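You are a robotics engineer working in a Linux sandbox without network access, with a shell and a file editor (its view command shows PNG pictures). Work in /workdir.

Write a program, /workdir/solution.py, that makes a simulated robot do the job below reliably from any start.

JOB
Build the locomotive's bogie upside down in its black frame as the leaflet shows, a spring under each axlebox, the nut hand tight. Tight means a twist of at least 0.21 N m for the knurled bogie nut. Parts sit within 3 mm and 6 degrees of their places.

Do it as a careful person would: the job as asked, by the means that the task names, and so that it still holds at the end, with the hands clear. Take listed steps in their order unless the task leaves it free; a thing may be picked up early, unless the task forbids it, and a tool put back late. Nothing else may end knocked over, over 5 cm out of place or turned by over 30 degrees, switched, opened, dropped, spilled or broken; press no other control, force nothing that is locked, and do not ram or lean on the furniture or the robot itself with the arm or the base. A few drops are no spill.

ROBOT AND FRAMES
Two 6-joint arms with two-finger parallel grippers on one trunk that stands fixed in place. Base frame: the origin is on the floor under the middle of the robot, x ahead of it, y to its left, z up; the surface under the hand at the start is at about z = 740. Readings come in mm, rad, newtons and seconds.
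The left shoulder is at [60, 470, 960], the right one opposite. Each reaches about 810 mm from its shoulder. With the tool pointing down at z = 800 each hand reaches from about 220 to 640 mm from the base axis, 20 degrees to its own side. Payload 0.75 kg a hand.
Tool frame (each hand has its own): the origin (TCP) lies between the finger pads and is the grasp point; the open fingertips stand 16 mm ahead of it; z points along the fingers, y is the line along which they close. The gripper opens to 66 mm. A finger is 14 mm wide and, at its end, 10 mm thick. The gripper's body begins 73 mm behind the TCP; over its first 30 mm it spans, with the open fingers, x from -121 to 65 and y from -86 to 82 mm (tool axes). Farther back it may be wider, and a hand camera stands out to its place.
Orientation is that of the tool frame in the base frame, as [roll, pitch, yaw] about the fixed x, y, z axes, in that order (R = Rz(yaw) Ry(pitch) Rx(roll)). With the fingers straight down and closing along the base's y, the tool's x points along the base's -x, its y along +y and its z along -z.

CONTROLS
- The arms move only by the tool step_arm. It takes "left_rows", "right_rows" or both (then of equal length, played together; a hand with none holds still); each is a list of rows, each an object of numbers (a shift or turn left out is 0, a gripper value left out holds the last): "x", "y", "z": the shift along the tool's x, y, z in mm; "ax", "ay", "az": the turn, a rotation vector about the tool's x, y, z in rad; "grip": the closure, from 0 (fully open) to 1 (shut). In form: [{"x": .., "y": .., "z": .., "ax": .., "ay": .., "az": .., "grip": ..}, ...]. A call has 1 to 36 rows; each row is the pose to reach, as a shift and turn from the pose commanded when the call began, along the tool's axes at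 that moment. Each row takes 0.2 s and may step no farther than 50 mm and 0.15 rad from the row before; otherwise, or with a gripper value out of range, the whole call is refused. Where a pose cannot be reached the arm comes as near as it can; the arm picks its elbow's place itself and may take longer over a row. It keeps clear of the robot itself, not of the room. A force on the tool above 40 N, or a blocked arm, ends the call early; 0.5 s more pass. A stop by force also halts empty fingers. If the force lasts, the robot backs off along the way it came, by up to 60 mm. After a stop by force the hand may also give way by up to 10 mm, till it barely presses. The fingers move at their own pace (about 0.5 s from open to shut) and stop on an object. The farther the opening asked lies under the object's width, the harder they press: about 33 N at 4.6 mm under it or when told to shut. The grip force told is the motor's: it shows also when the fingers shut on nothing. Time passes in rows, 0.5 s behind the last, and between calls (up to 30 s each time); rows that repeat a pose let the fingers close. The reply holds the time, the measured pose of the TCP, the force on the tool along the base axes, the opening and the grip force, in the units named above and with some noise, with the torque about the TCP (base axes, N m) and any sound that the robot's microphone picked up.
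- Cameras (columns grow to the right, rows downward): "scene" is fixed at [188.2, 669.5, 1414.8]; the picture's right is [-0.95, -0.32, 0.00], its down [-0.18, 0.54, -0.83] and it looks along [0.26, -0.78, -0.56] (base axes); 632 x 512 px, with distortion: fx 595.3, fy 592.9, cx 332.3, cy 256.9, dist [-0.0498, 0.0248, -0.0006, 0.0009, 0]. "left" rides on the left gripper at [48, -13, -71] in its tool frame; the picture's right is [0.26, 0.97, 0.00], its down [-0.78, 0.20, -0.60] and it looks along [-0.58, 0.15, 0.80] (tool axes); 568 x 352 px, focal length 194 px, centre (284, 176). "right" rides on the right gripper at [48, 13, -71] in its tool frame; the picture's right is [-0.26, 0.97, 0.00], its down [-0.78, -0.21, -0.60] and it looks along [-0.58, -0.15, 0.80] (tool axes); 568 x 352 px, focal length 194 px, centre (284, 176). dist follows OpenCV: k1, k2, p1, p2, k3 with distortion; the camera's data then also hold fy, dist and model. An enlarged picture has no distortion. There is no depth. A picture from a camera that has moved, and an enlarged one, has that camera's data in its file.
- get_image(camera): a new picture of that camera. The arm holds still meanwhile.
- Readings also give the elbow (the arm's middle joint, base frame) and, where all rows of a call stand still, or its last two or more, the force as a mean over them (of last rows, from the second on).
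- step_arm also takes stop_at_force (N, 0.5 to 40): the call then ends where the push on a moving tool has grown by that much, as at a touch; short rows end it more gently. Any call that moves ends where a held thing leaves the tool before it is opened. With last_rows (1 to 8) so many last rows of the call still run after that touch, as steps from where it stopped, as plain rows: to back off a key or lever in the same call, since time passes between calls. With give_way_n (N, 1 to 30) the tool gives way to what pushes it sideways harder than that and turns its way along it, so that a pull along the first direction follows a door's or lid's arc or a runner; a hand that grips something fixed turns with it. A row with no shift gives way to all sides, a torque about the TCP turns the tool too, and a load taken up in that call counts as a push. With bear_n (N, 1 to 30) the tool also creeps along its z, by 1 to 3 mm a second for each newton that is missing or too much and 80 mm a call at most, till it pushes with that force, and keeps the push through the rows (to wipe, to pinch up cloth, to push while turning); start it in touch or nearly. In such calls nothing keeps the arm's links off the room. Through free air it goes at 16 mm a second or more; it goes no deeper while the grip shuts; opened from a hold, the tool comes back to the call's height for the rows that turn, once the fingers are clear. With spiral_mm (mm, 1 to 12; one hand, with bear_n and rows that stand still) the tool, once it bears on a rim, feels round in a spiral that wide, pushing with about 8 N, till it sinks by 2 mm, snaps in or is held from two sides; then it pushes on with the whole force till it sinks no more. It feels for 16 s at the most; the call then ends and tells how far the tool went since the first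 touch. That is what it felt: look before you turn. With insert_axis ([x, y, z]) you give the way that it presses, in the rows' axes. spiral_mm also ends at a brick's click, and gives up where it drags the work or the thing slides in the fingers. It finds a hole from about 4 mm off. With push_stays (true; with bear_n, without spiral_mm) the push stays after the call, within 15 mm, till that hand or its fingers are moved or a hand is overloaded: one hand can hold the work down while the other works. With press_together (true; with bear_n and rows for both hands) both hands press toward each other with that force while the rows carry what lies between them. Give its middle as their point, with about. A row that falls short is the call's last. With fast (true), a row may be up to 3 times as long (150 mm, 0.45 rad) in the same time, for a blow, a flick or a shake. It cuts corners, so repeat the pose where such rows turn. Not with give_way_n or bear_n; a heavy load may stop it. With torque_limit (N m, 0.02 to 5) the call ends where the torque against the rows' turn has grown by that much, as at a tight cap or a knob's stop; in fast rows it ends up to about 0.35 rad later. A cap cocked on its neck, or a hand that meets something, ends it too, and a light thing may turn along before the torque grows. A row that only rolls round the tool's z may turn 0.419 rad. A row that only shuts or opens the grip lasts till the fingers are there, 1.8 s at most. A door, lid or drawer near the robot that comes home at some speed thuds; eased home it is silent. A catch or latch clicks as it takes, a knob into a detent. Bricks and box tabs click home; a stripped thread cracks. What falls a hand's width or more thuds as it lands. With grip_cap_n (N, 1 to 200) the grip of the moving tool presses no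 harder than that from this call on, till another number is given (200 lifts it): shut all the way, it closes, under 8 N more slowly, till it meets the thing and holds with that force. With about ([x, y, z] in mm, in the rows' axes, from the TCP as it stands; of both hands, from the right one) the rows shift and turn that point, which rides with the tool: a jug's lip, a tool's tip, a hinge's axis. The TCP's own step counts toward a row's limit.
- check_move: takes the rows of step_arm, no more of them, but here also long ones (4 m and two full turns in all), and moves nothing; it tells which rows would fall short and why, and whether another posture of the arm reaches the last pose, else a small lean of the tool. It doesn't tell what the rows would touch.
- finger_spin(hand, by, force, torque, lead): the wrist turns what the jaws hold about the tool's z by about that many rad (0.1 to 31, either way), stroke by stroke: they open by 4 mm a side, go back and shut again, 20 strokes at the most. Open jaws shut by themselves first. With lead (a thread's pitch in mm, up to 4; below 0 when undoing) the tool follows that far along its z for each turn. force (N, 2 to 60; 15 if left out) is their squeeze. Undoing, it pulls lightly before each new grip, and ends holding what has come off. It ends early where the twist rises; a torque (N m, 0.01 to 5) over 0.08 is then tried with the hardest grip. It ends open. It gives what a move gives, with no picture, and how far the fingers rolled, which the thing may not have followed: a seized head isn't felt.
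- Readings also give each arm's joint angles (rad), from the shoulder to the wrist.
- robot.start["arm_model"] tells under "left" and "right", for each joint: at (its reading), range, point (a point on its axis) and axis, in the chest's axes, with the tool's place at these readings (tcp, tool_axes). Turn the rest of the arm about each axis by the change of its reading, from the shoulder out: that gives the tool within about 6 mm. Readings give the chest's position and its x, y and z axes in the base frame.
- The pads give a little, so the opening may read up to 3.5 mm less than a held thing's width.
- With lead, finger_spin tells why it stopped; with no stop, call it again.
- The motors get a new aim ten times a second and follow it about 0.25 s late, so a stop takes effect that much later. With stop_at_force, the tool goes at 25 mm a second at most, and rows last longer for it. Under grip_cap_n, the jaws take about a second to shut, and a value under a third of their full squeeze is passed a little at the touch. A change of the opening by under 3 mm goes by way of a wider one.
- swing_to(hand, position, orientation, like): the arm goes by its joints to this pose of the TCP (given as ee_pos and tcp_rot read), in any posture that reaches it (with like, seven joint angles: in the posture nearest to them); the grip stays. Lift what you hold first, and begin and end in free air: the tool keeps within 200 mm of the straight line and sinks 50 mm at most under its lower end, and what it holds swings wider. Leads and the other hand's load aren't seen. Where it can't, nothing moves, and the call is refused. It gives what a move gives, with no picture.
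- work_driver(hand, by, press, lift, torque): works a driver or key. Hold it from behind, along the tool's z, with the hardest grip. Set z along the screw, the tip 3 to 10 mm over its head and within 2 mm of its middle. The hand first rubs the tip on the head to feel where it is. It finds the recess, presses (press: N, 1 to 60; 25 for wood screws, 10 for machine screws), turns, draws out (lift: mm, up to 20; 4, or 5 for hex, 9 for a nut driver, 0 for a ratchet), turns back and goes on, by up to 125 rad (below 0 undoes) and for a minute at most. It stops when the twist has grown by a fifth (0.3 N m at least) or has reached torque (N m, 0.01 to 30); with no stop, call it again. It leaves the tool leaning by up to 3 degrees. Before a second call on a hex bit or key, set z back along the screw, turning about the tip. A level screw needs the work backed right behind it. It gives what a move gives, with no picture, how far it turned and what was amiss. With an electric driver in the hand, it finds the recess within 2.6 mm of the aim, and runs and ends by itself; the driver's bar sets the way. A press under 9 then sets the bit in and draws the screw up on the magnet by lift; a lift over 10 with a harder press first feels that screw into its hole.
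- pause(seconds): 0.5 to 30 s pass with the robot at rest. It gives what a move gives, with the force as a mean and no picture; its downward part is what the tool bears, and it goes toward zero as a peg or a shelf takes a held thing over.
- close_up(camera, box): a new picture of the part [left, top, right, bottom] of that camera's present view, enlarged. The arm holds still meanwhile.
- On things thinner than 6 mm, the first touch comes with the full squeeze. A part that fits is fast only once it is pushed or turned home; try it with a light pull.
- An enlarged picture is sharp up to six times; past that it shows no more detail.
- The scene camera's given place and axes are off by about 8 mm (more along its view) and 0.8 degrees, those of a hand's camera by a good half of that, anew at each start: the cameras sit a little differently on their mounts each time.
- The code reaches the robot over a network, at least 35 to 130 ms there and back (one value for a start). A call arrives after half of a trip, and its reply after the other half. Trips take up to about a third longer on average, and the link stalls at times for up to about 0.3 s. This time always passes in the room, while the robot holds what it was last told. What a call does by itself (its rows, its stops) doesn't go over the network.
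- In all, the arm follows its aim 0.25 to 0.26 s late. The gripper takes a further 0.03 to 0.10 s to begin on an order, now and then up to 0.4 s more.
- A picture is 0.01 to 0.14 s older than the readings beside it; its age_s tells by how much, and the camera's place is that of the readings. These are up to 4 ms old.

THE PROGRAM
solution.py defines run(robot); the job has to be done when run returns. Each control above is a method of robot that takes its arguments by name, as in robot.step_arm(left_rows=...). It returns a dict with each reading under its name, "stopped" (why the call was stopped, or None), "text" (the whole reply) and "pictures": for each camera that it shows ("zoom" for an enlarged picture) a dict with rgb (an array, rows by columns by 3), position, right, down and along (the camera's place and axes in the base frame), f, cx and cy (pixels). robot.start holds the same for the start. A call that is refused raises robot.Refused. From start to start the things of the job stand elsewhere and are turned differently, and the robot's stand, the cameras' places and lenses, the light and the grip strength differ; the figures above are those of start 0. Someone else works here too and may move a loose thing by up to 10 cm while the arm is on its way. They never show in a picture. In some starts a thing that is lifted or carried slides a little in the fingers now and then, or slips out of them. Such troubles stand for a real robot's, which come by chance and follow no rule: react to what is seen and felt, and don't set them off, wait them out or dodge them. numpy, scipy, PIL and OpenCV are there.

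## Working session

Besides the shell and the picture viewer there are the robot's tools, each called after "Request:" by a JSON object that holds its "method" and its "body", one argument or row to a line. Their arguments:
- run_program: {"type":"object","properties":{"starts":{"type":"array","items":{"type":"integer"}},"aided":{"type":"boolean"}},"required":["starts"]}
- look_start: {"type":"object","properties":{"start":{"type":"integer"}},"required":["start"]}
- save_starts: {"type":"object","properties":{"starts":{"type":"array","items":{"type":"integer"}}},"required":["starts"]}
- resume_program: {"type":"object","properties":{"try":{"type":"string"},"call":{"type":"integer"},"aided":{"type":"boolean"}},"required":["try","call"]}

Start 0 reads:
time_s: 0.0
left_ee_pos: [343.0, 78.6, 966.2]
left_tcp_rot: [3.13, -0.01, 3.138]
left_force: [0.1, 0.0, -0.1]
left_torque: [0.0, 0.0, 0.02]
left_finger_gap: 65.8
left_grip_force: 0.1
left_joint angles: [0.944, 0.468, 0.0, 1.218, 0.002, 1.471, 0.939]
left_elbow: [170.6, 317.8, 1200.0]
right_ee_pos: [366.7, -198.4, 1003.1]
right_tcp_rot: [-3.131, -0.01, -3.138]
right_force: [0.2, -0.9, -0.5]
right_torque: [0.03, -0.04, 0.01]
right_finger_gap: 65.9
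right_grip_force: 0.0
right_joint angles: [0.724, 0.192, 0.0, 1.513, 0.0, 1.452, 0.721]
right_elbow: [149.6, -394.4, 1242.9]
chest position: [-0.0, 0.0, 960.1]
chest axes: [[1.0, 0.0, 0.0], [0.0, 1.0, 0.0], [0.0, 0.0, 1.0]]
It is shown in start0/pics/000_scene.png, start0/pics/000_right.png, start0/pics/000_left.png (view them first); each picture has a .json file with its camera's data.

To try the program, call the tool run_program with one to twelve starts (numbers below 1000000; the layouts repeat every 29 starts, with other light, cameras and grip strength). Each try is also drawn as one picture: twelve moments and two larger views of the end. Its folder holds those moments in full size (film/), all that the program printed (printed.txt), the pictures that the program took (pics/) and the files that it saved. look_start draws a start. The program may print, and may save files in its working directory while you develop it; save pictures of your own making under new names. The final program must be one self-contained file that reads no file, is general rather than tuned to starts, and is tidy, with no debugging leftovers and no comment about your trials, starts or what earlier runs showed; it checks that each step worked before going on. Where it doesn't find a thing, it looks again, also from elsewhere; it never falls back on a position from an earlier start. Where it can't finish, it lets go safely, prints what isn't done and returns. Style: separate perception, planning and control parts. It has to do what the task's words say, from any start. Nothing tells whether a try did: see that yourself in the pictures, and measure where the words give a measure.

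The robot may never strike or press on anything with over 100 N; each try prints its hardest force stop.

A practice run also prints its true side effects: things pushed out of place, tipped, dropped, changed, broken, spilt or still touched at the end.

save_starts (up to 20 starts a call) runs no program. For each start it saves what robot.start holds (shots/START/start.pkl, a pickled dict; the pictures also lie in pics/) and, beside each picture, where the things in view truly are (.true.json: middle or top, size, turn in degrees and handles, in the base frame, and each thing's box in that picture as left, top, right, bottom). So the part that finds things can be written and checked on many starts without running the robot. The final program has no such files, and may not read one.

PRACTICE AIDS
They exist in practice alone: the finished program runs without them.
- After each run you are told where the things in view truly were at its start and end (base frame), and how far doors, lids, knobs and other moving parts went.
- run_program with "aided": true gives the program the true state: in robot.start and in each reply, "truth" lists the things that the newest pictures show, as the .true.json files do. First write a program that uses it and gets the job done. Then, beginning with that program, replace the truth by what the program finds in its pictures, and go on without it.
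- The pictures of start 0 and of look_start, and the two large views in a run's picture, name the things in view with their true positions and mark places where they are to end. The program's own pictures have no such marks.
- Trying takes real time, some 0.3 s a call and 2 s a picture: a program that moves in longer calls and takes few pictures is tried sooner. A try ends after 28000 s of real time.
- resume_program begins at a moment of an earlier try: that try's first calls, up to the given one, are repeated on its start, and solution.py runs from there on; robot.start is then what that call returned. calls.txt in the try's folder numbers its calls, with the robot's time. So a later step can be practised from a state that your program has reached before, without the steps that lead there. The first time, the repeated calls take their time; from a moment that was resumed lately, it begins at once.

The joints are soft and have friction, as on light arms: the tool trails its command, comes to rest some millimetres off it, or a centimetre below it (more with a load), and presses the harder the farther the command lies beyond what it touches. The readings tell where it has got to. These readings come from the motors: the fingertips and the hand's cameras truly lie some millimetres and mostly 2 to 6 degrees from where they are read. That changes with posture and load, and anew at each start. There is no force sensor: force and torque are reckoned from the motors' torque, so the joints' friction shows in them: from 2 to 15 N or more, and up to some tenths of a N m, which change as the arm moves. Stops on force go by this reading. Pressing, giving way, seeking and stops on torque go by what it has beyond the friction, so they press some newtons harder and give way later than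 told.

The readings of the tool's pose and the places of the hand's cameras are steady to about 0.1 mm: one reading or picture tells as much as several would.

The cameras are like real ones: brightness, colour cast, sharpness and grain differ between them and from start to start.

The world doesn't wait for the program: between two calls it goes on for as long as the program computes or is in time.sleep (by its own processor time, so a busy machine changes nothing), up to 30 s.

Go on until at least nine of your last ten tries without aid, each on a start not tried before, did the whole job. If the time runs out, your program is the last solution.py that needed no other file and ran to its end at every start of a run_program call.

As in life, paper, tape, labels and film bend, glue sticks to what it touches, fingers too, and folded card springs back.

```bash
cd /workdir; ls -laR . | head -50; cat start0/pics/*.json; nproc; free -g; python3 -c "import sys, numpy, scipy, cv2, PIL; print(sys.version, numpy.__version__, scipy.__version__, cv2.__version__, PIL.__version__)"
```

```text
.:
total 16
drwxr-xr-x  4 agent agent 4096 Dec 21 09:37 .
drwxr-xr-x 22 root  root  4096 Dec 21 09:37 ..
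drwxr-xr-x  2 agent agent 4096 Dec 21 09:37 pics
drwxr-xr-x  3 agent agent 4096 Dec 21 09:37 start0

./pics:
total 8
drwxr-xr-x 2 agent agent 4096 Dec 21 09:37 .
drwxr-xr-x 4 agent agent 4096 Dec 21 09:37 ..

./start0:
total 12
drwxr-xr-x 3 agent agent 4096 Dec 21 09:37 .
drwxr-xr-x 4 agent agent 4096 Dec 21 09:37 ..
drwxr-xr-x 2 agent agent 4096 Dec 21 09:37 pics

./start0/pics:
total 1028
drwxr-xr-x 2 agent agent   4096 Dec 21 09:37 .
drwxr-xr-x 3 agent agent   4096 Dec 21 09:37 ..
-rw-r--r-- 1 agent agent    194 Jan  1  1970 000_left.json
-rw-r--r-- 1 agent agent 289468 Jan  1  1970 000_left.png
-rw-r--r-- 1 agent agent    198 Jan  1  1970 000_right.json
-rw-r--r-- 1 agent agent 298896 Jan  1  1970 000_right.png
-rw-r--r-- 1 agent agent    272 Jan  1  1970 000_scene.json
-rw-r--r-- 1 agent agent 442047 Jan  1  1970 000_scene.png
{"position": [295.5, 65.5, 1037.2], "right": [-0.2525, 0.9674, 0.0154], "down": [0.7833, 0.1951, 0.5903], "along": [0.5681, 0.1611, -0.807], "f": 194.5, "cx": 284.0, "cy": 176.0, "age_s": 0.108}{"position": [320.3, -185.2, 1075.2], "right": [0.2522, 0.9676, -0.0133], "down": [0.7835, -0.1962, 0.5895], "along": [0.5678, -0.1591, -0.8076], "f": 194.5, "cx": 284.0, "cy": 176.0, "age_s": 0.09}{"position": [188.2, 669.5, 1414.8], "right": [-0.9488, -0.316, 0.0], "down": [-0.1785, 0.536, -0.8252], "along": [0.2608, -0.7829, -0.5649], "f": 595.3, "cx": 332.3, "cy": 256.9, "fy": 592.9, "dist": [-0.0498, 0.0248, -0.0006, 0.0009, 0], "model": "radial", "age_s": 0.1}2
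               total        used        free      shared  buff/cache   available
Mem:               3           0           3           0           0           3
Swap:              0           0           0
3.13.15 (main, Aug  5 2026, 12:25:43) [GCC 15.3.0] 2.3.5 1.16.1 4.12.0 12.3.0
```

View /workdir/start0/pics/000_scene.png

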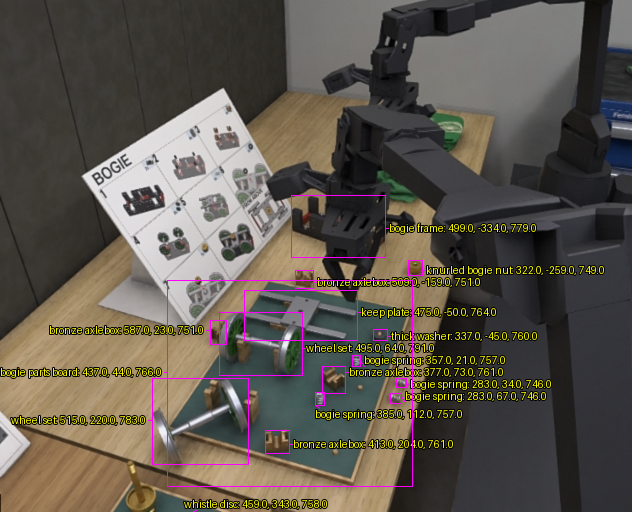

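View /workdir/start0/pics/000_left.png

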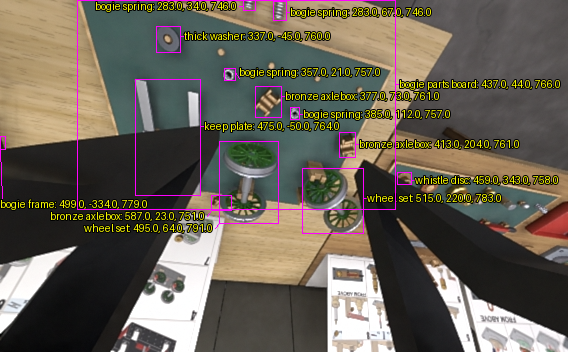

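View /workdir/start0/pics/000_right.png

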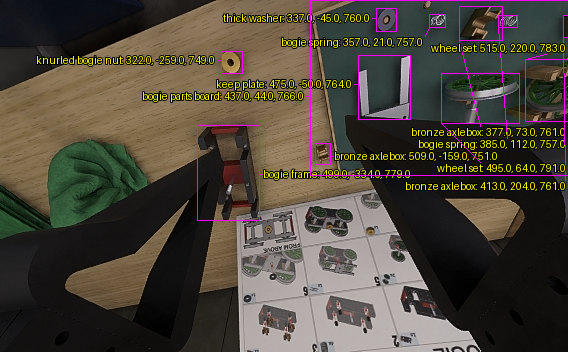

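Request:
{"method": "save_starts", "body": {
  "starts": [0,1,2,3,4,5,6,7,8,9,10,11,12,13,14]
}}

```text
shots/0: start.pkl, pics/000_scene.true.json, pics/000_right.true.json, pics/000_left.true.json
shots/1: start.pkl, pics/000_scene.true.json, pics/000_right.true.json, pics/000_left.true.json
shots/2: start.pkl, pics/000_scene.true.json, pics/000_right.true.json, pics/000_left.true.json
shots/3: start.pkl, pics/000_scene.true.json, pics/000_right.true.json, pics/000_left.true.json
shots/4: start.pkl, pics/000_scene.true.json, pics/000_right.true.json, pics/000_left.true.json
shots/5: start.pkl, pics/000_scene.true.json, pics/000_right.true.json, pics/000_left.true.json
shots/6: start.pkl, pics/000_scene.true.json, pics/000_right.true.json, pics/000_left.true.json
shots/7: start.pkl, pics/000_scene.true.json, pics/000_right.true.json, pics/000_left.true.json
shots/8: start.pkl, pics/000_scene.true.json, pics/000_right.true.json, pics/000_left.true.json
shots/9: start.pkl, pics/000_scene.true.json, pics/000_right.true.json, pics/000_left.true.json
shots/10: start.pkl, pics/000_scene.true.json, pics/000_right.true.json, pics/000_left.true.json
shots/11: start.pkl, pics/000_scene.true.json, pics/000_right.true.json, pics/000_left.true.json
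shots/12: start.pkl, pics/000_scene.true.json, pics/000_right.true.json, pics/000_left.true.json
shots/13: start.pkl, pics/000_scene.true.json, pics/000_right.true.json, pics/000_left.true.json
shots/14: start.pkl, pics/000_scene.true.json, pics/000_right.true.json, pics/000_left.true.json
```

```bash
cd /workdir; cat > solution.py <<'EOF'
import pickle
def run(robot):
    s = robot.start
    print({k:v for k,v in s.items() if k not in ('pictures',)})
    print(dir(robot))
    for box in ([75,80,300,330],[80,120,190,230],[160,85,270,195],[130,200,240,330],[200,140,310,250], [280,180,400,270],[140,260,420,500]):
        r = robot.close_up(camera='scene', box=box)
        print(r['text'])
    for box in ([230,190,470,352],[230,200,330,290],[300,190,400,280],[240,270,340,352],[320,260,440,352],[180,115,280,230]):
        r = robot.close_up(camera='right', box=box)
        print(r['text'])
    print({k:v for k,v in r.items() if k not in ('pictures',)})
    print({k:{a:(b if a!='rgb' else b.shape) for a,b in v.items()} for k,v in r['pictures'].items()})
EOF
```

```text
(no output)
```

Request:
{"method": "run_program", "body": {
  "starts": [0],
  "aided": true
}}

```text
start 0: the program ran to its end; ended at 1 s after 13 calls; force stops 0; side effects: none; picture: runs/002_start0/film.png
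truly, at the start (base frame, mm): bogie frame middle [499.0, -334.0, 779.0], turned -14.0 degrees; bogie spring middle [357.0, 21.0, 757.0], turned 173.0 degrees; bronze axlebox middle [377.0, 73.0, 761.0], turned -30.0 degrees; bogie spring middle [283.0, 34.0, 746.0], turned -90.0 degrees; bronze axlebox middle [509.0, -159.0, 751.0], turned 3.0 degrees; bogie spring middle [385.0, 112.0, 757.0], turned -91.0 degrees; bronze axlebox middle [587.0, 23.0, 751.0], turned -115.0 degrees; bogie spring middle [283.0, 67.0, 746.0], turned -90.0 degrees; bronze axlebox middle [413.0, 204.0, 761.0], turned 25.0 degrees; wheel set middle [515.0, 220.0, 783.0], turned 138.0 degrees; wheel set middle [495.0, 64.0, 791.0], turned -90.0 degrees; keep plate middle [475.0, -50.0, 764.0], turned 0.0 degrees; thick washer middle [337.0, -45.0, 760.0], turned -90.0 degrees; knurled bogie nut middle [322.0, -259.0, 749.0], turned 37.0 degrees; bogie parts board middle [437.0, 44.0, 766.0], turned -90.0 degrees; whistle disc middle [459.0, 343.0, 758.0], turned -90.0 degrees
truly, at the end (base frame, mm): bogie frame middle [499.0, -334.0, 779.0], turned -14.0 degrees; bogie spring middle [357.0, 21.0, 757.0], turned 173.0 degrees; bronze axlebox middle [377.0, 73.0, 761.0], turned -30.0 degrees; bogie spring middle [283.0, 34.0, 746.0], turned -90.0 degrees; bronze axlebox middle [509.0, -159.0, 751.0], turned 3.0 degrees; bogie spring middle [385.0, 112.0, 757.0], turned -91.0 degrees; bronze axlebox middle [587.0, 23.0, 751.0], turned -115.0 degrees; bogie spring middle [283.0, 67.0, 746.0], turned -90.0 degrees; bronze axlebox middle [413.0, 204.0, 761.0], turned 25.0 degrees; wheel set middle [515.0, 220.0, 783.0], turned 138.0 degrees; wheel set middle [495.0, 64.0, 791.0],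 turned -90.0 degrees; keep plate middle [475.0, -50.0, 764.0], turned 0.0 degrees; thick washer middle [337.0, -45.0, 760.0], turned -90.0 degrees; knurled bogie nut middle [322.0, -259.0, 749.0], turned 37.0 degrees; bogie parts board middle [437.0, 44.0, 766.0], turned -90.0 degrees; whistle disc middle [459.0, 343.0, 758.0], turned -90.0 degrees
0, 779.0], 'size': [184.0, 72.0, 78.0], 'yaw': -14.0, 'tilt': 0, 'foot_top_z': [740.0, 818.0]}, {'name': 'bogie spring', 'centre': [357.0, 21.0, 757.0], 'size': [12.0, 12.0, 14.0], 'yaw': 173.0, 'tilt': 0, 'foot_top_z': [750.0, 764.0]}, {'name': 'bronze axlebox', 'centre': [377.0, 73.0, 761.0], 'size': [30.0, 19.0, 22.0], 'yaw': -30.0, 'tilt': 0, 'foot_top_z': [750.0, 772.0]}, {'name': 'bogie spring', 'centre': [283.0, 34.0, 746.0], 'size': [12.0, 12.0, 14.0], 'yaw': -90.0, 'tilt': 90, 'foot_top_z': [738.0, 753.0]}, {'name': 'bronze axlebox', 'centre': [509.0, -159.0, 751.0], 'size': [30.0, 19.0, 22.0], 'yaw': 3.0, 'tilt': 0, 'foot_top_z': [740.0, 762.0]}, {'name': 'bogie spring', 'centre': [385.0, 112.0, 757.0], 'size': [12.0, 12.0, 14.0], 'yaw': -91.0, 'tilt': 0, 'foot_top_z': [750.0, 764.0]}, {'name': 'bronze axlebox', 'centre': [587.0, 23.0, 751.0], 'size': [30.0, 19.0, 22.0], 'yaw': -115.0, 'tilt': 0, 'foot_top_z': [740.0, 762.0]}, {'name': 'bogie spring', 'centre': [283.0, 67.0, 746.0], 'size': [12.0, 12.0, 14.0], 'yaw': -90.0, 'tilt': 90, 'foot_top_z': [738.0, 753.0]}, {'name': 'bronze axlebox', 'centre': [413.0, 204.0, 761.0], 'size': [30.0, 19.0, 22.0], 'yaw': 25.0, 'tilt': 0, 'foot_top_z': [750.0, 772.0]}, {'name': 'wheel set', 'centre': [515.0, 220.0, 783.0], 'size': [78.0, 106.0, 78.0], 'yaw': 138.0, 'tilt': 11, 'foot_top_z': [733.0, 834.0]}, {'name': 'wheel set', 'centre': [495.0, 64.0, 791.0], 'size': [78.0, 106.0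, 78.0], 'yaw': -90.0, 'tilt': 11, 'foot_top_z': [745.0, 837.0]}, {'name': 'keep plate', 'centre': [475.0, -50.0, 764.0], 'size': [176.0, 72.0, 8.0], 'yaw': 0.0, 'tilt': 0, 'foot_top_z': [760.0, 768.0]}, {'name': 'thick washer', 'centre': [337.0, -45.0, 760.0], 'size': [23.0, 23.0, 4.0], 'yaw': -90.0, 'tilt': 0, 'foot_top_z': [758.0, 762.0]}, {'name': 'knurled bogie nut', 'centre': [322.0, -259.0, 749.0], 'size': [28.0, 28.0, 18.0], 'yaw': 37.0, 'tilt': 0, 'foot_top_z': [740.0, 758.0]}, {'name': 'bogie parts board', 'centre': [437.0, 44.0, 766.0], 'size': [360.0, 270.0, 53.0], 'yaw': -90.0, 'tilt': 0, 'foot_top_z': [740.0, 793.0]}, {'name': 'whistle disc', 'centre': [459.0, 343.0, 758.0], 'size': [28.0, 28.0, 16.0], 'yaw': -90.0, 'tilt': 0, 'foot_top_z': [750.0, 766.0]}]}
{'zoom': {'position': array([ 320.3, -185.2, 1075.2]), 'right': array([ 0.2522,  0.9676, -0.0133]), 'down': array([ 0.7835, -0.1962,  0.5895]), 'along': array([ 0.5677, -0.1591, -0.8076]), 'f': 595.2, 'cx': 449.3, 'cy': 186.7, 'age_s': 0.105, 'rgb': (352, 568, 3)}}
```

```bash
cd /workdir; ls runs/002_start0 runs/002_start0/*; head -c 6000 runs/002_start0/printed.txt; cat shots/0/pics/000_scene.true.json
```

```text
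runs/002_start0/calls.txt
runs/002_start0/film.png
runs/002_start0/printed.txt
runs/002_start0/solution.py

runs/002_start0:
calls.txt
film
film.png
pics
printed.txt
solution.py

runs/002_start0/film:
00_0s.png
01_0s.png
02_0s.png
03_0s.png
04_0s.png
05_0s.png
06_1s.png
07_1s.png
08_1s.png
09_1s.png
10_1s.png
11_1s.png

runs/002_start0/pics:
000_left.json
000_left.png
000_right.json
000_right.png
000_scene.json
000_scene.png
001_zoom.json
001_zoom.png
002_zoom.json
002_zoom.png
003_zoom.json
003_zoom.png
004_zoom.json
004_zoom.png
005_zoom.json
005_zoom.png
006_zoom.json
006_zoom.png
007_zoom.json
007_zoom.png
008_zoom.json
008_zoom.png
009_zoom.json
009_zoom.png
010_zoom.json
010_zoom.png
011_zoom.json
011_zoom.png
012_zoom.json
012_zoom.png
013_zoom.json
013_zoom.png
{'stopped': None, 'text': 'time_s: 0.0\nleft_ee_pos: [343.0, 78.6, 966.2]\nleft_tcp_rot: [3.13, -0.01, 3.138]\nleft_force: [0.1, 0.0, -0.1]\nleft_torque: [0.0, 0.0, 0.02]\nleft_finger_gap: 65.8\nleft_grip_force: 0.1\nleft_joint angles: [0.944, 0.468, 0.0, 1.218, 0.002, 1.471, 0.939]\nleft_elbow: [170.6, 317.8, 1200.0]\nright_ee_pos: [366.7, -198.4, 1003.1]\nright_tcp_rot: [-3.131, -0.01, -3.138]\nright_force: [0.2, -0.9, -0.5]\nright_torque: [0.03, -0.04, 0.01]\nright_finger_gap: 65.9\nright_grip_force: 0.0\nright_joint angles: [0.724, 0.192, 0.0, 1.513, 0.0, 1.452, 0.721]\nright_elbow: [149.6, -394.4, 1242.9]\nchest position: [-0.0, 0.0, 960.1]\nchest axes: [[1.0, 0.0, 0.0], [0.0, 1.0, 0.0], [0.0, 0.0, 1.0]]', 'time_s': 0.0, 'left_ee_pos': [343.0, 78.6, 966.2], 'left_tcp_rot': [3.13, -0.01, 3.138], 'left_force': [0.1, 0.0, -0.1], 'left_torque': [0.0, 0.0, 0.02], 'left_finger_gap': 65.8, 'left_grip_force': 0.1, 'left_joint angles': [0.944, 0.468, 0.0, 1.218, 0.002, 1.471, 0.939], 'left_elbow': [170.6, 317.8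, 1200.0], 'right_ee_pos': [366.7, -198.4, 1003.1], 'right_tcp_rot': [-3.131, -0.01, -3.138], 'right_force': [0.2, -0.9, -0.5], 'right_torque': [0.03, -0.04, 0.01], 'right_finger_gap': 65.9, 'right_grip_force': 0.0, 'right_joint angles': [0.724, 0.192, 0.0, 1.513, 0.0, 1.452, 0.721], 'right_elbow': [149.6, -394.4, 1242.9], 'chest position': [-0.0, 0.0, 960.1], 'chest axes': [[1.0, 0.0, 0.0], [0.0, 1.0, 0.0], [0.0, 0.0, 1.0]], 'truth': [{'name': 'bogie frame', 'centre': [499.0, -334.0, 779.0], 'size': [184.0, 72.0, 78.0], 'yaw': -14.0, 'tilt': 0, 'foot_top_z': [740.0, 818.0]}, {'name': 'bogie spring', 'centre': [357.0, 21.0, 757.0], 'size': [12.0, 12.0, 14.0], 'yaw': 173.0, 'tilt': 0, 'foot_top_z': [750.0, 764.0]}, {'name': 'bronze axlebox', 'centre': [377.0, 73.0, 761.0], 'size': [30.0, 19.0, 22.0], 'yaw': -30.0, 'tilt': 0, 'foot_top_z': [750.0, 772.0]}, {'name': 'bogie spring', 'centre': [283.0, 34.0, 746.0], 'size': [12.0, 12.0, 14.0], 'yaw': -90.0, 'tilt': 90, 'foot_top_z': [738.0, 753.0]}, {'name': 'bronze axlebox', 'centre': [509.0, -159.0, 751.0], 'size': [30.0, 19.0, 22.0], 'yaw': 3.0, 'tilt': 0, 'foot_top_z': [740.0, 762.0]}, {'name': 'bogie spring', 'centre': [385.0, 112.0, 757.0], 'size': [12.0, 12.0, 14.0], 'yaw': -91.0, 'tilt': 0, 'foot_top_z': [750.0, 764.0]}, {'name': 'bronze axlebox', 'centre': [587.0, 23.0, 751.0], 'size': [30.0, 19.0, 22.0], 'yaw': -115.0, 'tilt': 0, 'foot_top_z': [740.0, 762.0]}, {'name': 'bogie spring', 'centre': [283.0, 67.0, 746.0], 'size': [12.0, 12.0, 14.0], 'yaw': -90.0, 'tilt': 90, 'foot_top_z': [738.0, 753.0]}, {'name': 'bronze axlebox', 'centre': [413.0, 204.0, 761.0], 'size': [30.0, 19.0, 22.0], 'yaw': 25.0, 'tilt': 0, 'foot_top_z': [750.0, 772.0]}, {'name': 'wheel set', 'centre': [515.0, 220.0, 783.0], 'size': [78.0, 106.0, 78.0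], 'yaw': 138.0, 'tilt': 11, 'foot_top_z': [733.0, 834.0]}, {'name': 'wheel set', 'centre': [495.0, 64.0, 791.0], 'size': [78.0, 106.0, 78.0], 'yaw': -90.0, 'tilt': 11, 'foot_top_z': [745.0, 837.0]}, {'name': 'keep plate', 'centre': [475.0, -50.0, 764.0], 'size': [176.0, 72.0, 8.0], 'yaw': 0.0, 'tilt': 0, 'foot_top_z': [760.0, 768.0]}, {'name': 'thick washer', 'centre': [337.0, -45.0, 760.0], 'size': [23.0, 23.0, 4.0], 'yaw': -90.0, 'tilt': 0, 'foot_top_z': [758.0, 762.0]}, {'name': 'knurled bogie nut', 'centre': [322.0, -259.0, 749.0], 'size': [28.0, 28.0, 18.0], 'yaw': 37.0, 'tilt': 0, 'foot_top_z': [740.0, 758.0]}, {'name': 'bogie parts board', 'centre': [437.0, 44.0, 766.0], 'size': [360.0, 270.0, 53.0], 'yaw': -90.0, 'tilt': 0, 'foot_top_z': [740.0, 793.0]}, {'name': 'whistle disc', 'centre': [459.0, 343.0, 758.0], 'size': [28.0, 28.0, 16.0], 'yaw': -90.0, 'tilt': 0, 'foot_top_z': [750.0, 766.0]}], 'arm_model': {'left': {'at': [0.94405, 0.46827, 0.0, 1.21894, 0.00227, 1.47149, 0.93899], 'range': [[-3.05433, 3.05433], [-1.81514, 1.22173], [0.0, 0.0], [0.03491, 3.10669], [-3.05433, 3.05433], [-1.8326, 2.19911], [-3.05433, 3.05433]], 'point': [[60.0, 470.0, -48.0], [60.0, 470.0, 0.0], [60.0, 470.0, 0.0], [170.6, 317.3, 240.8], [287.1, 156.4, 217.6], [345.3, 75.9, 206.0], [344.1, 77.3, 101.3]], 'axis': [[0.0, 0.0, -1.0], [0.81, 0.5865, 0.0], [0.0, 0.0, 0.0], [0.81, 0.5865, 0.0], [-0.5825, 0.8045, 0.1161], [0.8098, 0.5867, -0.0022], [0.0118, -0.0126, 0.9999]], 'slides': [False, False, False, False, False, False, False], 'tcp': [343.0, 78.5, 6.3], 'tool_axes': [[-0.9999, 0.0041, 0.0111], [0.0042, 0.9999, 0.0125], [-0.011, 0.0126, -0.9999]]}, 'right': {'at': [0.72466, 0.19199, 0.0, 1.51372, -0.00035, 1.45211, 0.72065], 'range': [[-3.05433, 3.05433], [-1.81514, 1.22173], [0.0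, 0.0], [0.03491, 3.10669], [-3.05433, 3.05433], [-1.8326, 2.19911], [-3.05433, 3.05433]], 'point': [[60.0, -470.0, -48.1], [60.0, -470.0, 0.0], [60.0, -470.0, 0.0], [146.6, -393.3, 283.1], [295.0, -261.9, 256.2], [369.2, -196.2, 242.7], [368.0, -197.4, 138.0]], 'axis': [[0.0, 0.0, 1.0], [-0.6629, 0.7487, 0.0], [0.0, 0.0, 0.0], [-0.6629, 0.7487, 0.0], [0.7419, 0.6568, -0.1346], [-0.6629, 0.7487, -0.0004], [-0.0119, -0.0111, -0.9999]], 'slides': [False, False, False, False, False, False, False], 'tcp': [366.9, -198.5, 43.0], 'tool_axes': [[-0.9999, -0.0033, 0.0111], [-0.0034, 0.9999, -0.011], [-0.0111, -0.0111, -0.9999]]}}}
['Refused', '__class__', '__delattr__', '__dict__', '__dir__', '__doc__', '__eq__', '__firstlineno__', '__format__', '__ge__', '__getattr__', '__getattribute__', '__getstate__', '__gt__', '__hash__', '__init__', '__init_subclass__', '__le__', '__lt__', '__module__', '__ne__', '__new__', '__reduce__', '__reduce_ex__', '__repr__', '__setattr__', '__sizeof__', '__static_attributes__', '__str__', '__subclasshook__', '__weakref__', '_answer', '_n', 'start']
2.01 times; it has an f, cx and cy of its own
4.57 times; it has an f, cx and cy of its own
4.57 times; it has an f, cx and cy of its own
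3.89 times; it has an f, cx and cy of its own
4.61 times; it has an f, cx and cy of its own
5.26 times; it has an f, cx and cy of its own
2.09 ti{"time_s": 0.0, "things": [{"name": "bogie frame", "centre": [499.0, -334.0, 779.0], "size": [184.0, 72.0, 78.0], "yaw": -14.0, "tilt": 0, "foot_top_z": [740.0, 818.0], "box": [291, 195, 385, 257]}, {"name": "bogie spring", "centre": [357.0, 21.0, 757.0], "size": [12.0, 12.0, 14.0], "yaw": 173.0, "tilt": 0, "foot_top_z": [750.0, 764.0], "box": [352, 355, 360, 366]}, {"name": "bronze axlebox", "centre": [377.0, 73.0, 761.0], "size": [30.0, 19.0, 22.0], "yaw": -30.0, "tilt": 0, "foot_top_z": [750.0, 772.0], "box": [322, 366, 345, 393]}, {"name": "bogie spring", "centre": [283.0, 34.0, 746.0], "size": [12.0, 12.0, 14.0], "yaw": -90.0, "tilt": 90, "foot_top_z": [738.0, 753.0], "box": [396, 378, 406, 387]}, {"name": "bronze axlebox", "centre": [509.0, -159.0, 751.0], "size": [30.0, 19.0, 22.0], "yaw": 3.0, "tilt": 0, "foot_top_z": [740.0, 762.0], "box": [295, 270, 313, 288]}, {"name": "bogie spring", "centre": [385.0, 112.0, 757.0], "size": [12.0, 12.0, 14.0], "yaw": -91.0, "tilt": 0, "foot_top_z": [750.0, 764.0], "box": [315, 392, 324, 405]}, {"name": "bronze axlebox", "centre": [587.0, 23.0, 751.0], "size": [30.0, 19.0, 22.0], "yaw": -115.0, "tilt": 0, "foot_top_z": [740.0, 762.0], "box": [210, 320, 226, 344]}, {"name": "bogie spring", "centre": [283.0, 67.0, 746.0], "size": [12.0, 12.0, 14.0], "yaw": -90.0, "tilt": 90, "foot_top_z": [738.0, 753.0], "box": [390, 393, 401, 403]}, {"name": "bronze axlebox", "centre": [413.0, 204.0, 761.0], "size": [30.0, 19.0, 22.0], "yaw": 25.0, "tilt": 0, "foot_top_z": [750.0, 772.0], "box": [265, 430, 289, 453]}, {"name": "wheel set", "centre": [515.0, 220.0, 783.0], "size": [78.0, 106.0, 78.0], "yaw":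 138.0, "tilt": 11, "foot_top_z": [733.0, 834.0], "box": [152, 378, 248, 464]}, {"name": "wheel set", "centre": [495.0, 64.0, 791.0], "size": [78.0, 106.0, 78.0], "yaw": -90.0, "tilt": 11, "foot_top_z": [745.0, 837.0], "box": [219, 312, 302, 375]}, {"name": "keep plate", "centre": [475.0, -50.0, 764.0], "size": [176.0, 72.0, 8.0], "yaw": 0.0, "tilt": 0, "foot_top_z": [760.0, 768.0], "box": [244, 290, 357, 340]}, {"name": "thick washer", "centre": [337.0, -45.0, 760.0], "size": [23.0, 23.0, 4.0], "yaw": -90.0, "tilt": 0, "foot_top_z": [758.0, 762.0], "box": [373, 329, 387, 340]}, {"name": "knurled bogie nut", "centre": [322.0, -259.0, 749.0], "size": [28.0, 28.0, 18.0], "yaw": 37.0, "tilt": 0, "foot_top_z": [740.0, 758.0], "box": [408, 260, 422, 275]}, {"name": "bogie parts board", "centre": [437.0, 44.0, 766.0], "size": [360.0, 270.0, 53.0], "yaw": -90.0, "tilt": 0, "foot_top_z": [740.0, 793.0], "box": [167, 280, 412, 486]}, {"name": "whistle disc", "centre": [459.0, 343.0, 758.0], "size": [28.0, 28.0, 16.0], "yaw": -90.0, "tilt": 0, "foot_top_z": [750.0, 766.0], "box": [184, 515, 209, 527]}]}
```

View /workdir/runs/002_start0/pics/001_zoom.png

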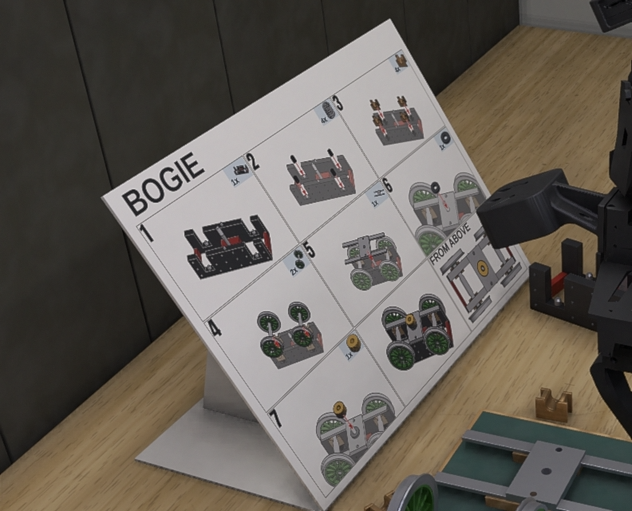

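View /workdir/runs/002_start0/pics/007_zoom.png

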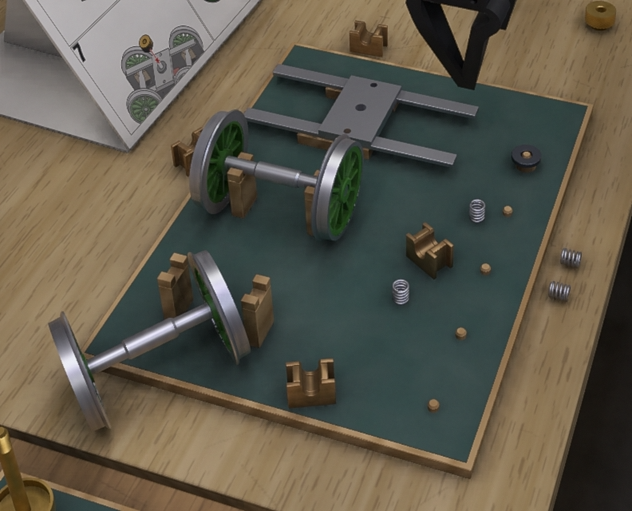

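View /workdir/runs/002_start0/pics/008_zoom.png

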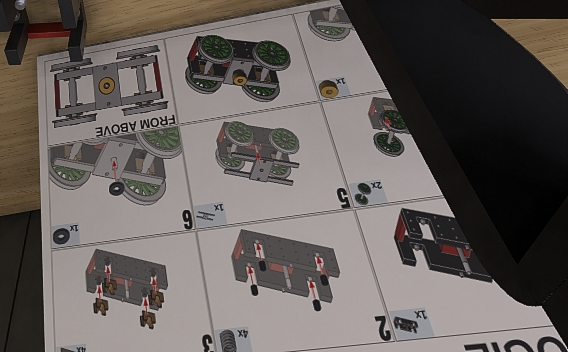

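View /workdir/runs/002_start0/film.png

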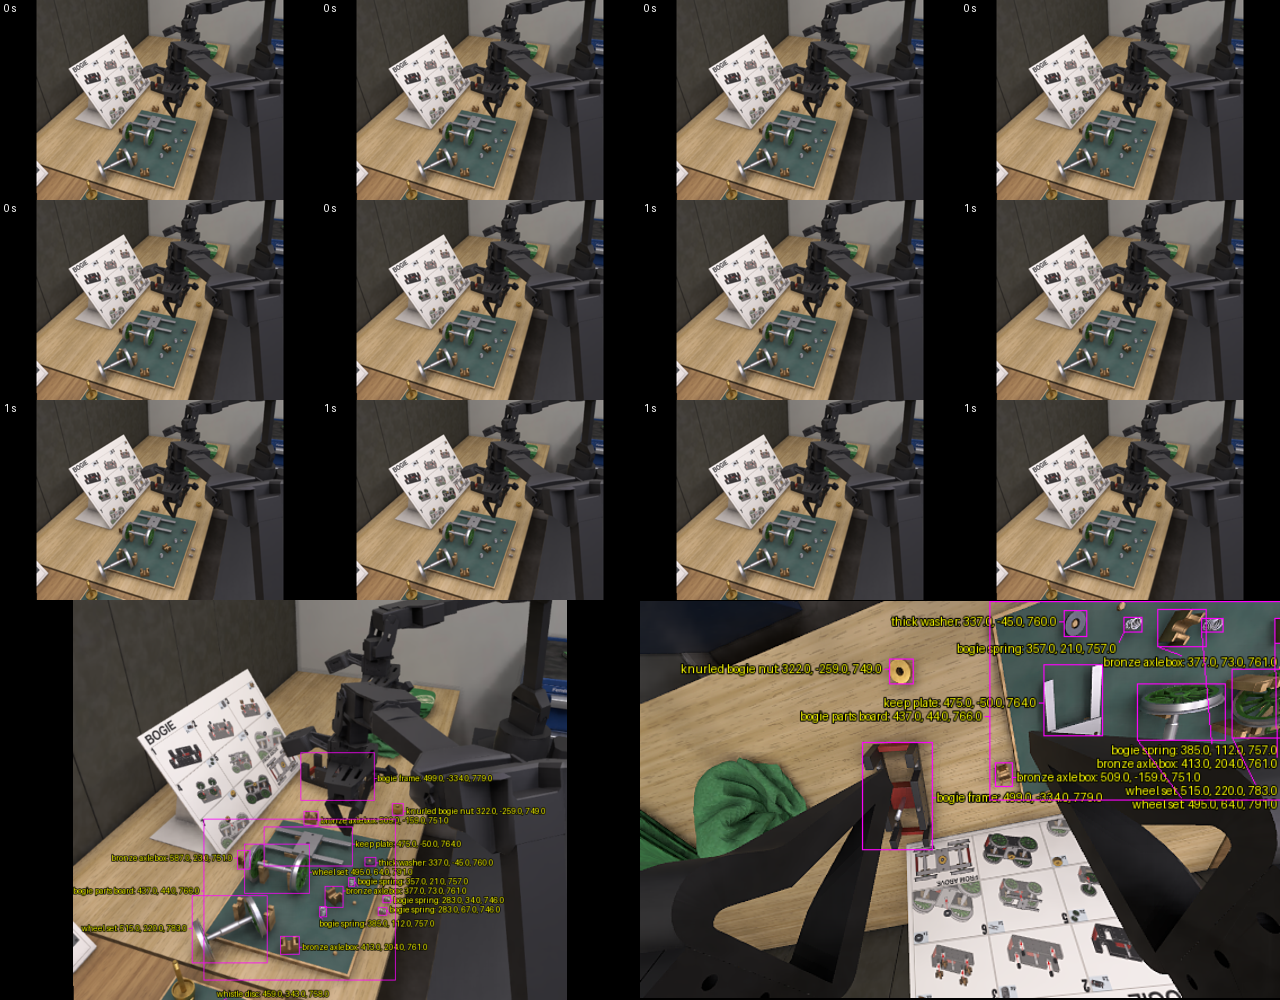

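```bash
cd /workdir; python3 -c "
import json,pickle,glob
for s in range(15):
    th={}
    for c in ('scene','left','right'):
        for t in json.load(open(f'shots/{s}/pics/000_{c}.true.json'))['things']:
            th[(t['name'],tuple(t['centre']))]=t
    st=pickle.load(open(f'shots/{s}/start.pkl','rb'))
    print('START',s, st['left_ee_pos'], st['right_ee_pos'], st['chest position'], st['pictures']['scene']['position'])
    for k in sorted(th):
        t=th[k]; print('   ',t['name'][:20].ljust(20),[int(v) for v in t['centre']],int(t['yaw']),t['tilt'],[int(v) for v in t['foot_top_z']], ([int(v) for v in t['size']] if s<2 else ''))
" | head -150
python3 -c "
from PIL import Image
W=Image.new('RGB',(632*3,512*2))
for i in range(6):
    W.paste(Image.open(f'/workdir/shots/{i+1}/pics/000_scene.png'),((i%3)*632,(i//3)*512))
W.save('/tmp/a.png')"
```

```text
START 0 [343.0, 78.6, 966.2] [366.7, -198.4, 1003.1] [-0.0, 0.0, 960.1] [ 188.2  669.5 1414.8]
    bogie frame          [499, -334, 779] -14 0 [740, 818] [184, 72, 78]
    bogie parts board    [437, 44, 766] -90 0 [740, 793] [360, 270, 53]
    bogie spring         [283, 34, 746] -90 90 [738, 753] [12, 12, 14]
    bogie spring         [283, 67, 746] -90 90 [738, 753] [12, 12, 14]
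    bogie spring         [357, 21, 757] 173 0 [750, 764] [12, 12, 14]
    bogie spring         [385, 112, 757] -91 0 [750, 764] [12, 12, 14]
    bronze axlebox       [377, 73, 761] -30 0 [750, 772] [30, 19, 22]
    bronze axlebox       [413, 204, 761] 25 0 [750, 772] [30, 19, 22]
    bronze axlebox       [509, -159, 751] 3 0 [740, 762] [30, 19, 22]
    bronze axlebox       [587, 23, 751] -115 0 [740, 762] [30, 19, 22]
    keep plate           [475, -50, 764] 0 0 [760, 768] [176, 72, 8]
    knurled bogie nut    [322, -259, 749] 37 0 [740, 758] [28, 28, 18]
    thick washer         [337, -45, 760] -90 0 [758, 762] [23, 23, 4]
    wheel set            [495, 64, 791] -90 11 [745, 837] [78, 106, 78]
    wheel set            [515, 220, 783] 138 11 [733, 834] [78, 106, 78]
    whistle disc         [459, 343, 758] -90 0 [750, 766] [28, 28, 16]
START 1 [331.3, 119.2, 1009.6] [317.2, -154.0, 1069.0] [0.0, -0.0, 959.9] [ 334.1 -698.8 1536.3]
    bogie frame          [538, -312, 779] -115 0 [740, 818] [184, 72, 78]
    bogie parts board    [487, 45, 766] -90 0 [740, 793] [360, 270, 53]
    bogie spring         [346, 20, 747] -72 0 [740, 754] [12, 12, 14]
    bogie spring         [525, -142, 747] 34 0 [740, 754] [12, 12, 14]
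    bogie spring         [579, -166, 747] -35 0 [740, 754] [12, 12, 14]
    bogie spring         [619, 85, 757] 116 6 [749, 765] [12, 12, 14]
    bronze axlebox       [333, 136, 751] 109 0 [740, 762] [30, 19, 22]
    bronze axlebox       [395, 99, 761] -168 0 [750, 772] [30, 19, 22]
    bronze axlebox       [397, 54, 761] -69 0 [750, 772] [30, 19, 22]
    bronze axlebox       [450, 248, 749] -171 90 [740, 759] [30, 19, 22]
    keep plate           [525, -50, 764] 0 0 [760, 768] [176, 72, 8]
    knurled bogie nut    [347, -176, 749] 84 0 [740, 758] [28, 28, 18]
    thick washer         [387, -45, 760] -90 0 [758, 762] [23, 23, 4]
    wheel set            [545, 65, 791] -90 8 [747, 835] [78, 106, 78]
    wheel set            [545, 170, 791] -90 8 [747, 835] [78, 106, 78]
    whistle disc         [509, 343, 758] -90 0 [750, 766] [28, 28, 16]
START 2 [332.7, 117.7, 1032.6] [323.0, -141.2, 1010.6] [-0.1, 0.1, 960.0] [  10.4  904.2 1595.1]
    bogie frame          [512, -227, 779] 10 0 [740, 818] 
    bogie parts board    [487, 45, 766] -90 0 [740, 793] 
    bogie spring         [323, -105, 747] 114 0 [740, 754] 
    bogie spring         [341, 114, 747] 149 0 [740, 754] 
    bogie spring         [343, -9, 747] -158 0 [740, 754] 
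    bogie spring         [345, 199, 746] 90 90 [738, 753] 
    bronze axlebox       [317, 238, 751] -118 0 [740, 762] 
    bronze axlebox       [400, 175, 761] 74 0 [750, 772] 
    bronze axlebox       [427, 104, 761] -15 0 [750, 772] 
    bronze axlebox       [642, 153, 751] 94 0 [740, 762] 
    keep plate           [525, -50, 764] 0 0 [760, 768] 
    knurled bogie nut    [479, -128, 759] 7 0 [750, 768] 
    thick washer         [387, -45, 760] -90 0 [758, 762] 
    wheel set            [545, 64, 791] -90 8 [747, 835] 
    wheel set            [545, 169, 791] -90 8 [747, 835] 
    whistle disc         [509, 343, 758] -90 0 [750, 766] 
START 3 [349.5, 43.9, 1010.1] [386.8, -332.0, 1006.4] [-0.2, 0.1, 960.1] [  74.6 -838.5 1373.4]
    bogie frame          [393, -369, 779] -94 0 [740, 818] 
    bogie leaflet        [725, -293, 873] -95 0 [740, 1005] 
    bogie parts board    [437, -5, 766] -90 0 [740, 793] 
    bogie spring         [261, -135, 747] 82 0 [740, 754] 
    bogie spring         [279, -59, 747] -13 0 [740, 754] 
    bogie spring         [511, -232, 747] 158 0 [740, 754] 
    bronze axlebox       [290, 179, 751] -26 0 [740, 762] 
    bronze axlebox       [407, 32, 761] 99 0 [750, 772] 
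    bronze axlebox       [475, -166, 761] -131 0 [750, 772] 
    bronze axlebox       [568, -198, 756] -121 21 [740, 773] 
    keep plate           [475, -100, 764] 0 0 [760, 768] 
    knurled bogie nut    [378, -166, 759] 178 0 [750, 768] 
    thick washer         [337, -95, 760] -90 0 [758, 762] 
    wheel set            [495, 14, 791] -90 8 [747, 835] 
    wheel set            [495, 119, 791] -90 8 [747, 835] 
    whistle disc         [459, 293, 758] -90 0 [750, 766] 
START 4 [346.1, 65.6, 1006.7] [353.4, -222.1, 1045.2] [0.1, -0.1, 960.0] [-249.5  376.1 1921.7]
    bogie frame          [405, -324, 779] -48 0 [740, 818] 
    bogie parts board    [437, 45, 766] -90 0 [740, 793] 
    bogie spring         [477, -148, 746] -174 90 [737, 754] 
    bogie spring         [524, 31, 757] -3 0 [750, 764] 
    bogie spring         [594, 134, 747] -140 0 [740, 754] 
    bronze axlebox       [293, 90, 757] -176 29 [740, 774] 
    bronze axlebox       [392, 154, 761] -180 0 [750, 772] 
    bronze axlebox       [414, -143, 758] 87 35 [740, 775] 
    bronze axlebox       [580, 215, 758] -167 29 [740, 775] 
    keep plate           [475, -50, 764] 0 0 [760, 768] 
    knurled bogie nut    [334, -171, 749] -26 0 [740, 758] 
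    thick washer         [337, -45, 760] -90 0 [758, 762] 
    wheel set            [435, 113, 789] -90 45 [733, 844] 
    wheel set            [476, 268, 779] 94 66 [728, 831] 
    whistle bowl         [527, 346, 799] -90 0 [750, 848] 
    whistle disc         [459, 343, 758] -90 0 [750, 766] 
START 5 [351.8, -0.5, 965.0] [351.6, -441.0, 1015.6] [-0.1, 0.1, 960.0] [ 132.6 -957.3 1190.8]
    bogie frame          [458, -433, 779] 80 0 [740, 818] 
    bogie parts board    [437, -55, 766] -90 0 [740, 793] 
    bogie spring         [278, -268, 747] 121 0 [740, 754] 
    bogie spring         [368, 105, 757] 139 0 [750, 764] 
    bogie spring         [376, 39, 757] 127 0 [750, 764] 
    bogie spring         [394, -209, 757] -110 0 [750, 764] 
    bronze axlebox       [315, 45, 761] 21 0 [750, 772] 
    bronze axlebox       [321, 106, 761] -166 0 [750, 772] 
    bronze axlebox       [399, -12, 761] 27 0 [750, 772] 
    bronze axlebox       [519, -252, 751] 8 0 [740, 762] 
    keep plate           [475, -150, 764] 0 0 [760, 768] 
    knurled bogie nut    [312, -334, 749] -101 0 [740, 758] 
    thick washer         [337, -145, 760] -90 0 [758, 762] 
    wheel set            [495, -36, 791] -90 10 [746, 836] 
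    wheel set            [547, 140, 779] 73 9 [734, 823] 
    whistle disc         [459, 243, 758] -90 0 [750, 766] 
START 6 [334.1, 112.7, 1011.3] [306.1, -176.7, 1095.7] [0.0, -0.0, 959.8] [ 239.1 -768.2 1399.6]
    bogie frame          [366, -264, 779] 10 0 [740, 818] 
    bogie parts board    [437, 45, 766] -90 0 [740, 793] 
    bogie spring         [287, 65, 747] 30 0 [740, 754] 
    bogie spring         [341, 51, 757] -148 0 [750, 764] 
    bogie spring         [382, 24, 757] -117 0 [750, 764] 
    bogie spring         [553, -188, 747] 8 0 [740, 754] 
    bronze axlebox       [294, 143, 758] -25 28 [740, 776] 
    bronze axlebox       [341, -173, 751] 44 0 [740, 762] 
    bronze axlebox       [396, 251, 751] -164 0 [740, 762] 
    bronze axlebox       [412, -165, 749] -152 90 [740, 759] 
    keep plate           [475, -50, 764] 0 0 [760, 768] 
    knurled bogie nut    [278, 21, 749] 79 0 [740, 758] 
    thick washer         [337, -45, 760] -90 0 [758, 762] 
    wheel set            [495, 64, 791] -90 11 [745, 837] 
    wheel set            [536, 194, 783] -172 11 [733, 834] 
    whistle disc         [459, 343, 758] -90 0 [750, 766] 
START 7 [271.1, 99.6, 1073.0] [300.9, -184.7, 1073.8] [-0.1, 0.0, 959.9] [ 311.   615.8 1464.5]
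    bogie frame          [491, -363, 779] -163 0 [740, 818] 
    bogie parts board    [487, 45, 766] -90 0 [740, 793] 
    bogie spring         [358, -157, 747] -40 0 [740, 754] 
    bogie spring         [442, 255, 747] -27 0 [740, 754] 
    bogie spring         [583, 235, 747] 51 0 [740, 754] 
    bogie spring         [592, 164, 757] 152 0 [750, 764] 
    bronze axlebox       [341, -56, 757] 38 24 [740, 774] 
    bronze axlebox       [354, 216, 761] -83 6 [749, 773] 
    bronze axlebox       [405, 247, 751] 104 0 [740, 762] 
    bronze axlebox       [605, 60, 761] 91 0 [750, 772] 
    keep plate           [525, -50, 764] 0 0 [760, 768] 
    knurled bogie nut    [316, 74, 749] 49 0 [740, 758] 
    thick washer         [387, -45, 760] -90 0 [758, 762] 
    wheel set            [468, -219, 779] 43 0 [740, 818] 
    wheel set            [501, 145, 789] -1 9 [744, 833] 
START 8 [281.5, 63.1, 1052.2] [369.6, -194.8, 1027.9] [-0.1, 0.1, 960.1] [-280.7  454.6 1109.1]
    bogie frame          [515, -371, 779] 162 0 [740, 818] 
    bogie parts board    [487, 45, 766] -90 0 [740, 793] 
    bogie spring         [337, 274, 747] -26 0 [740, 754] 
    bogie spring         [373, 241, 746] 179 90 [737, 754] 
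    bogie spring         [501, -147, 747] -94 0 [740, 754] 
    bogie spring         [597, -130, 757] 136 0 [750, 764] 
    bronze axlebox       [325, 63, 751] -130 0 [740, 762] 
    bronze axlebox       [329, -45, 751] -69 0 [740, 762] 
    bronze axlebox       [380, 153, 761] 41 0 [750, 772] 
    bronze axlebox       [541, 256, 751] 171 0 [740, 762] 
    keep plate           [525, -50, 764] 0 0 [760, 768] 
    knurled bogie nut    [580, -267, 749] 175 0 [740, 758] 
    thick washer         [387, -45, 760] -90 0 [758, 762] 
    wheel set            [545, 65, 791] -90 8 [747, 835] 
```

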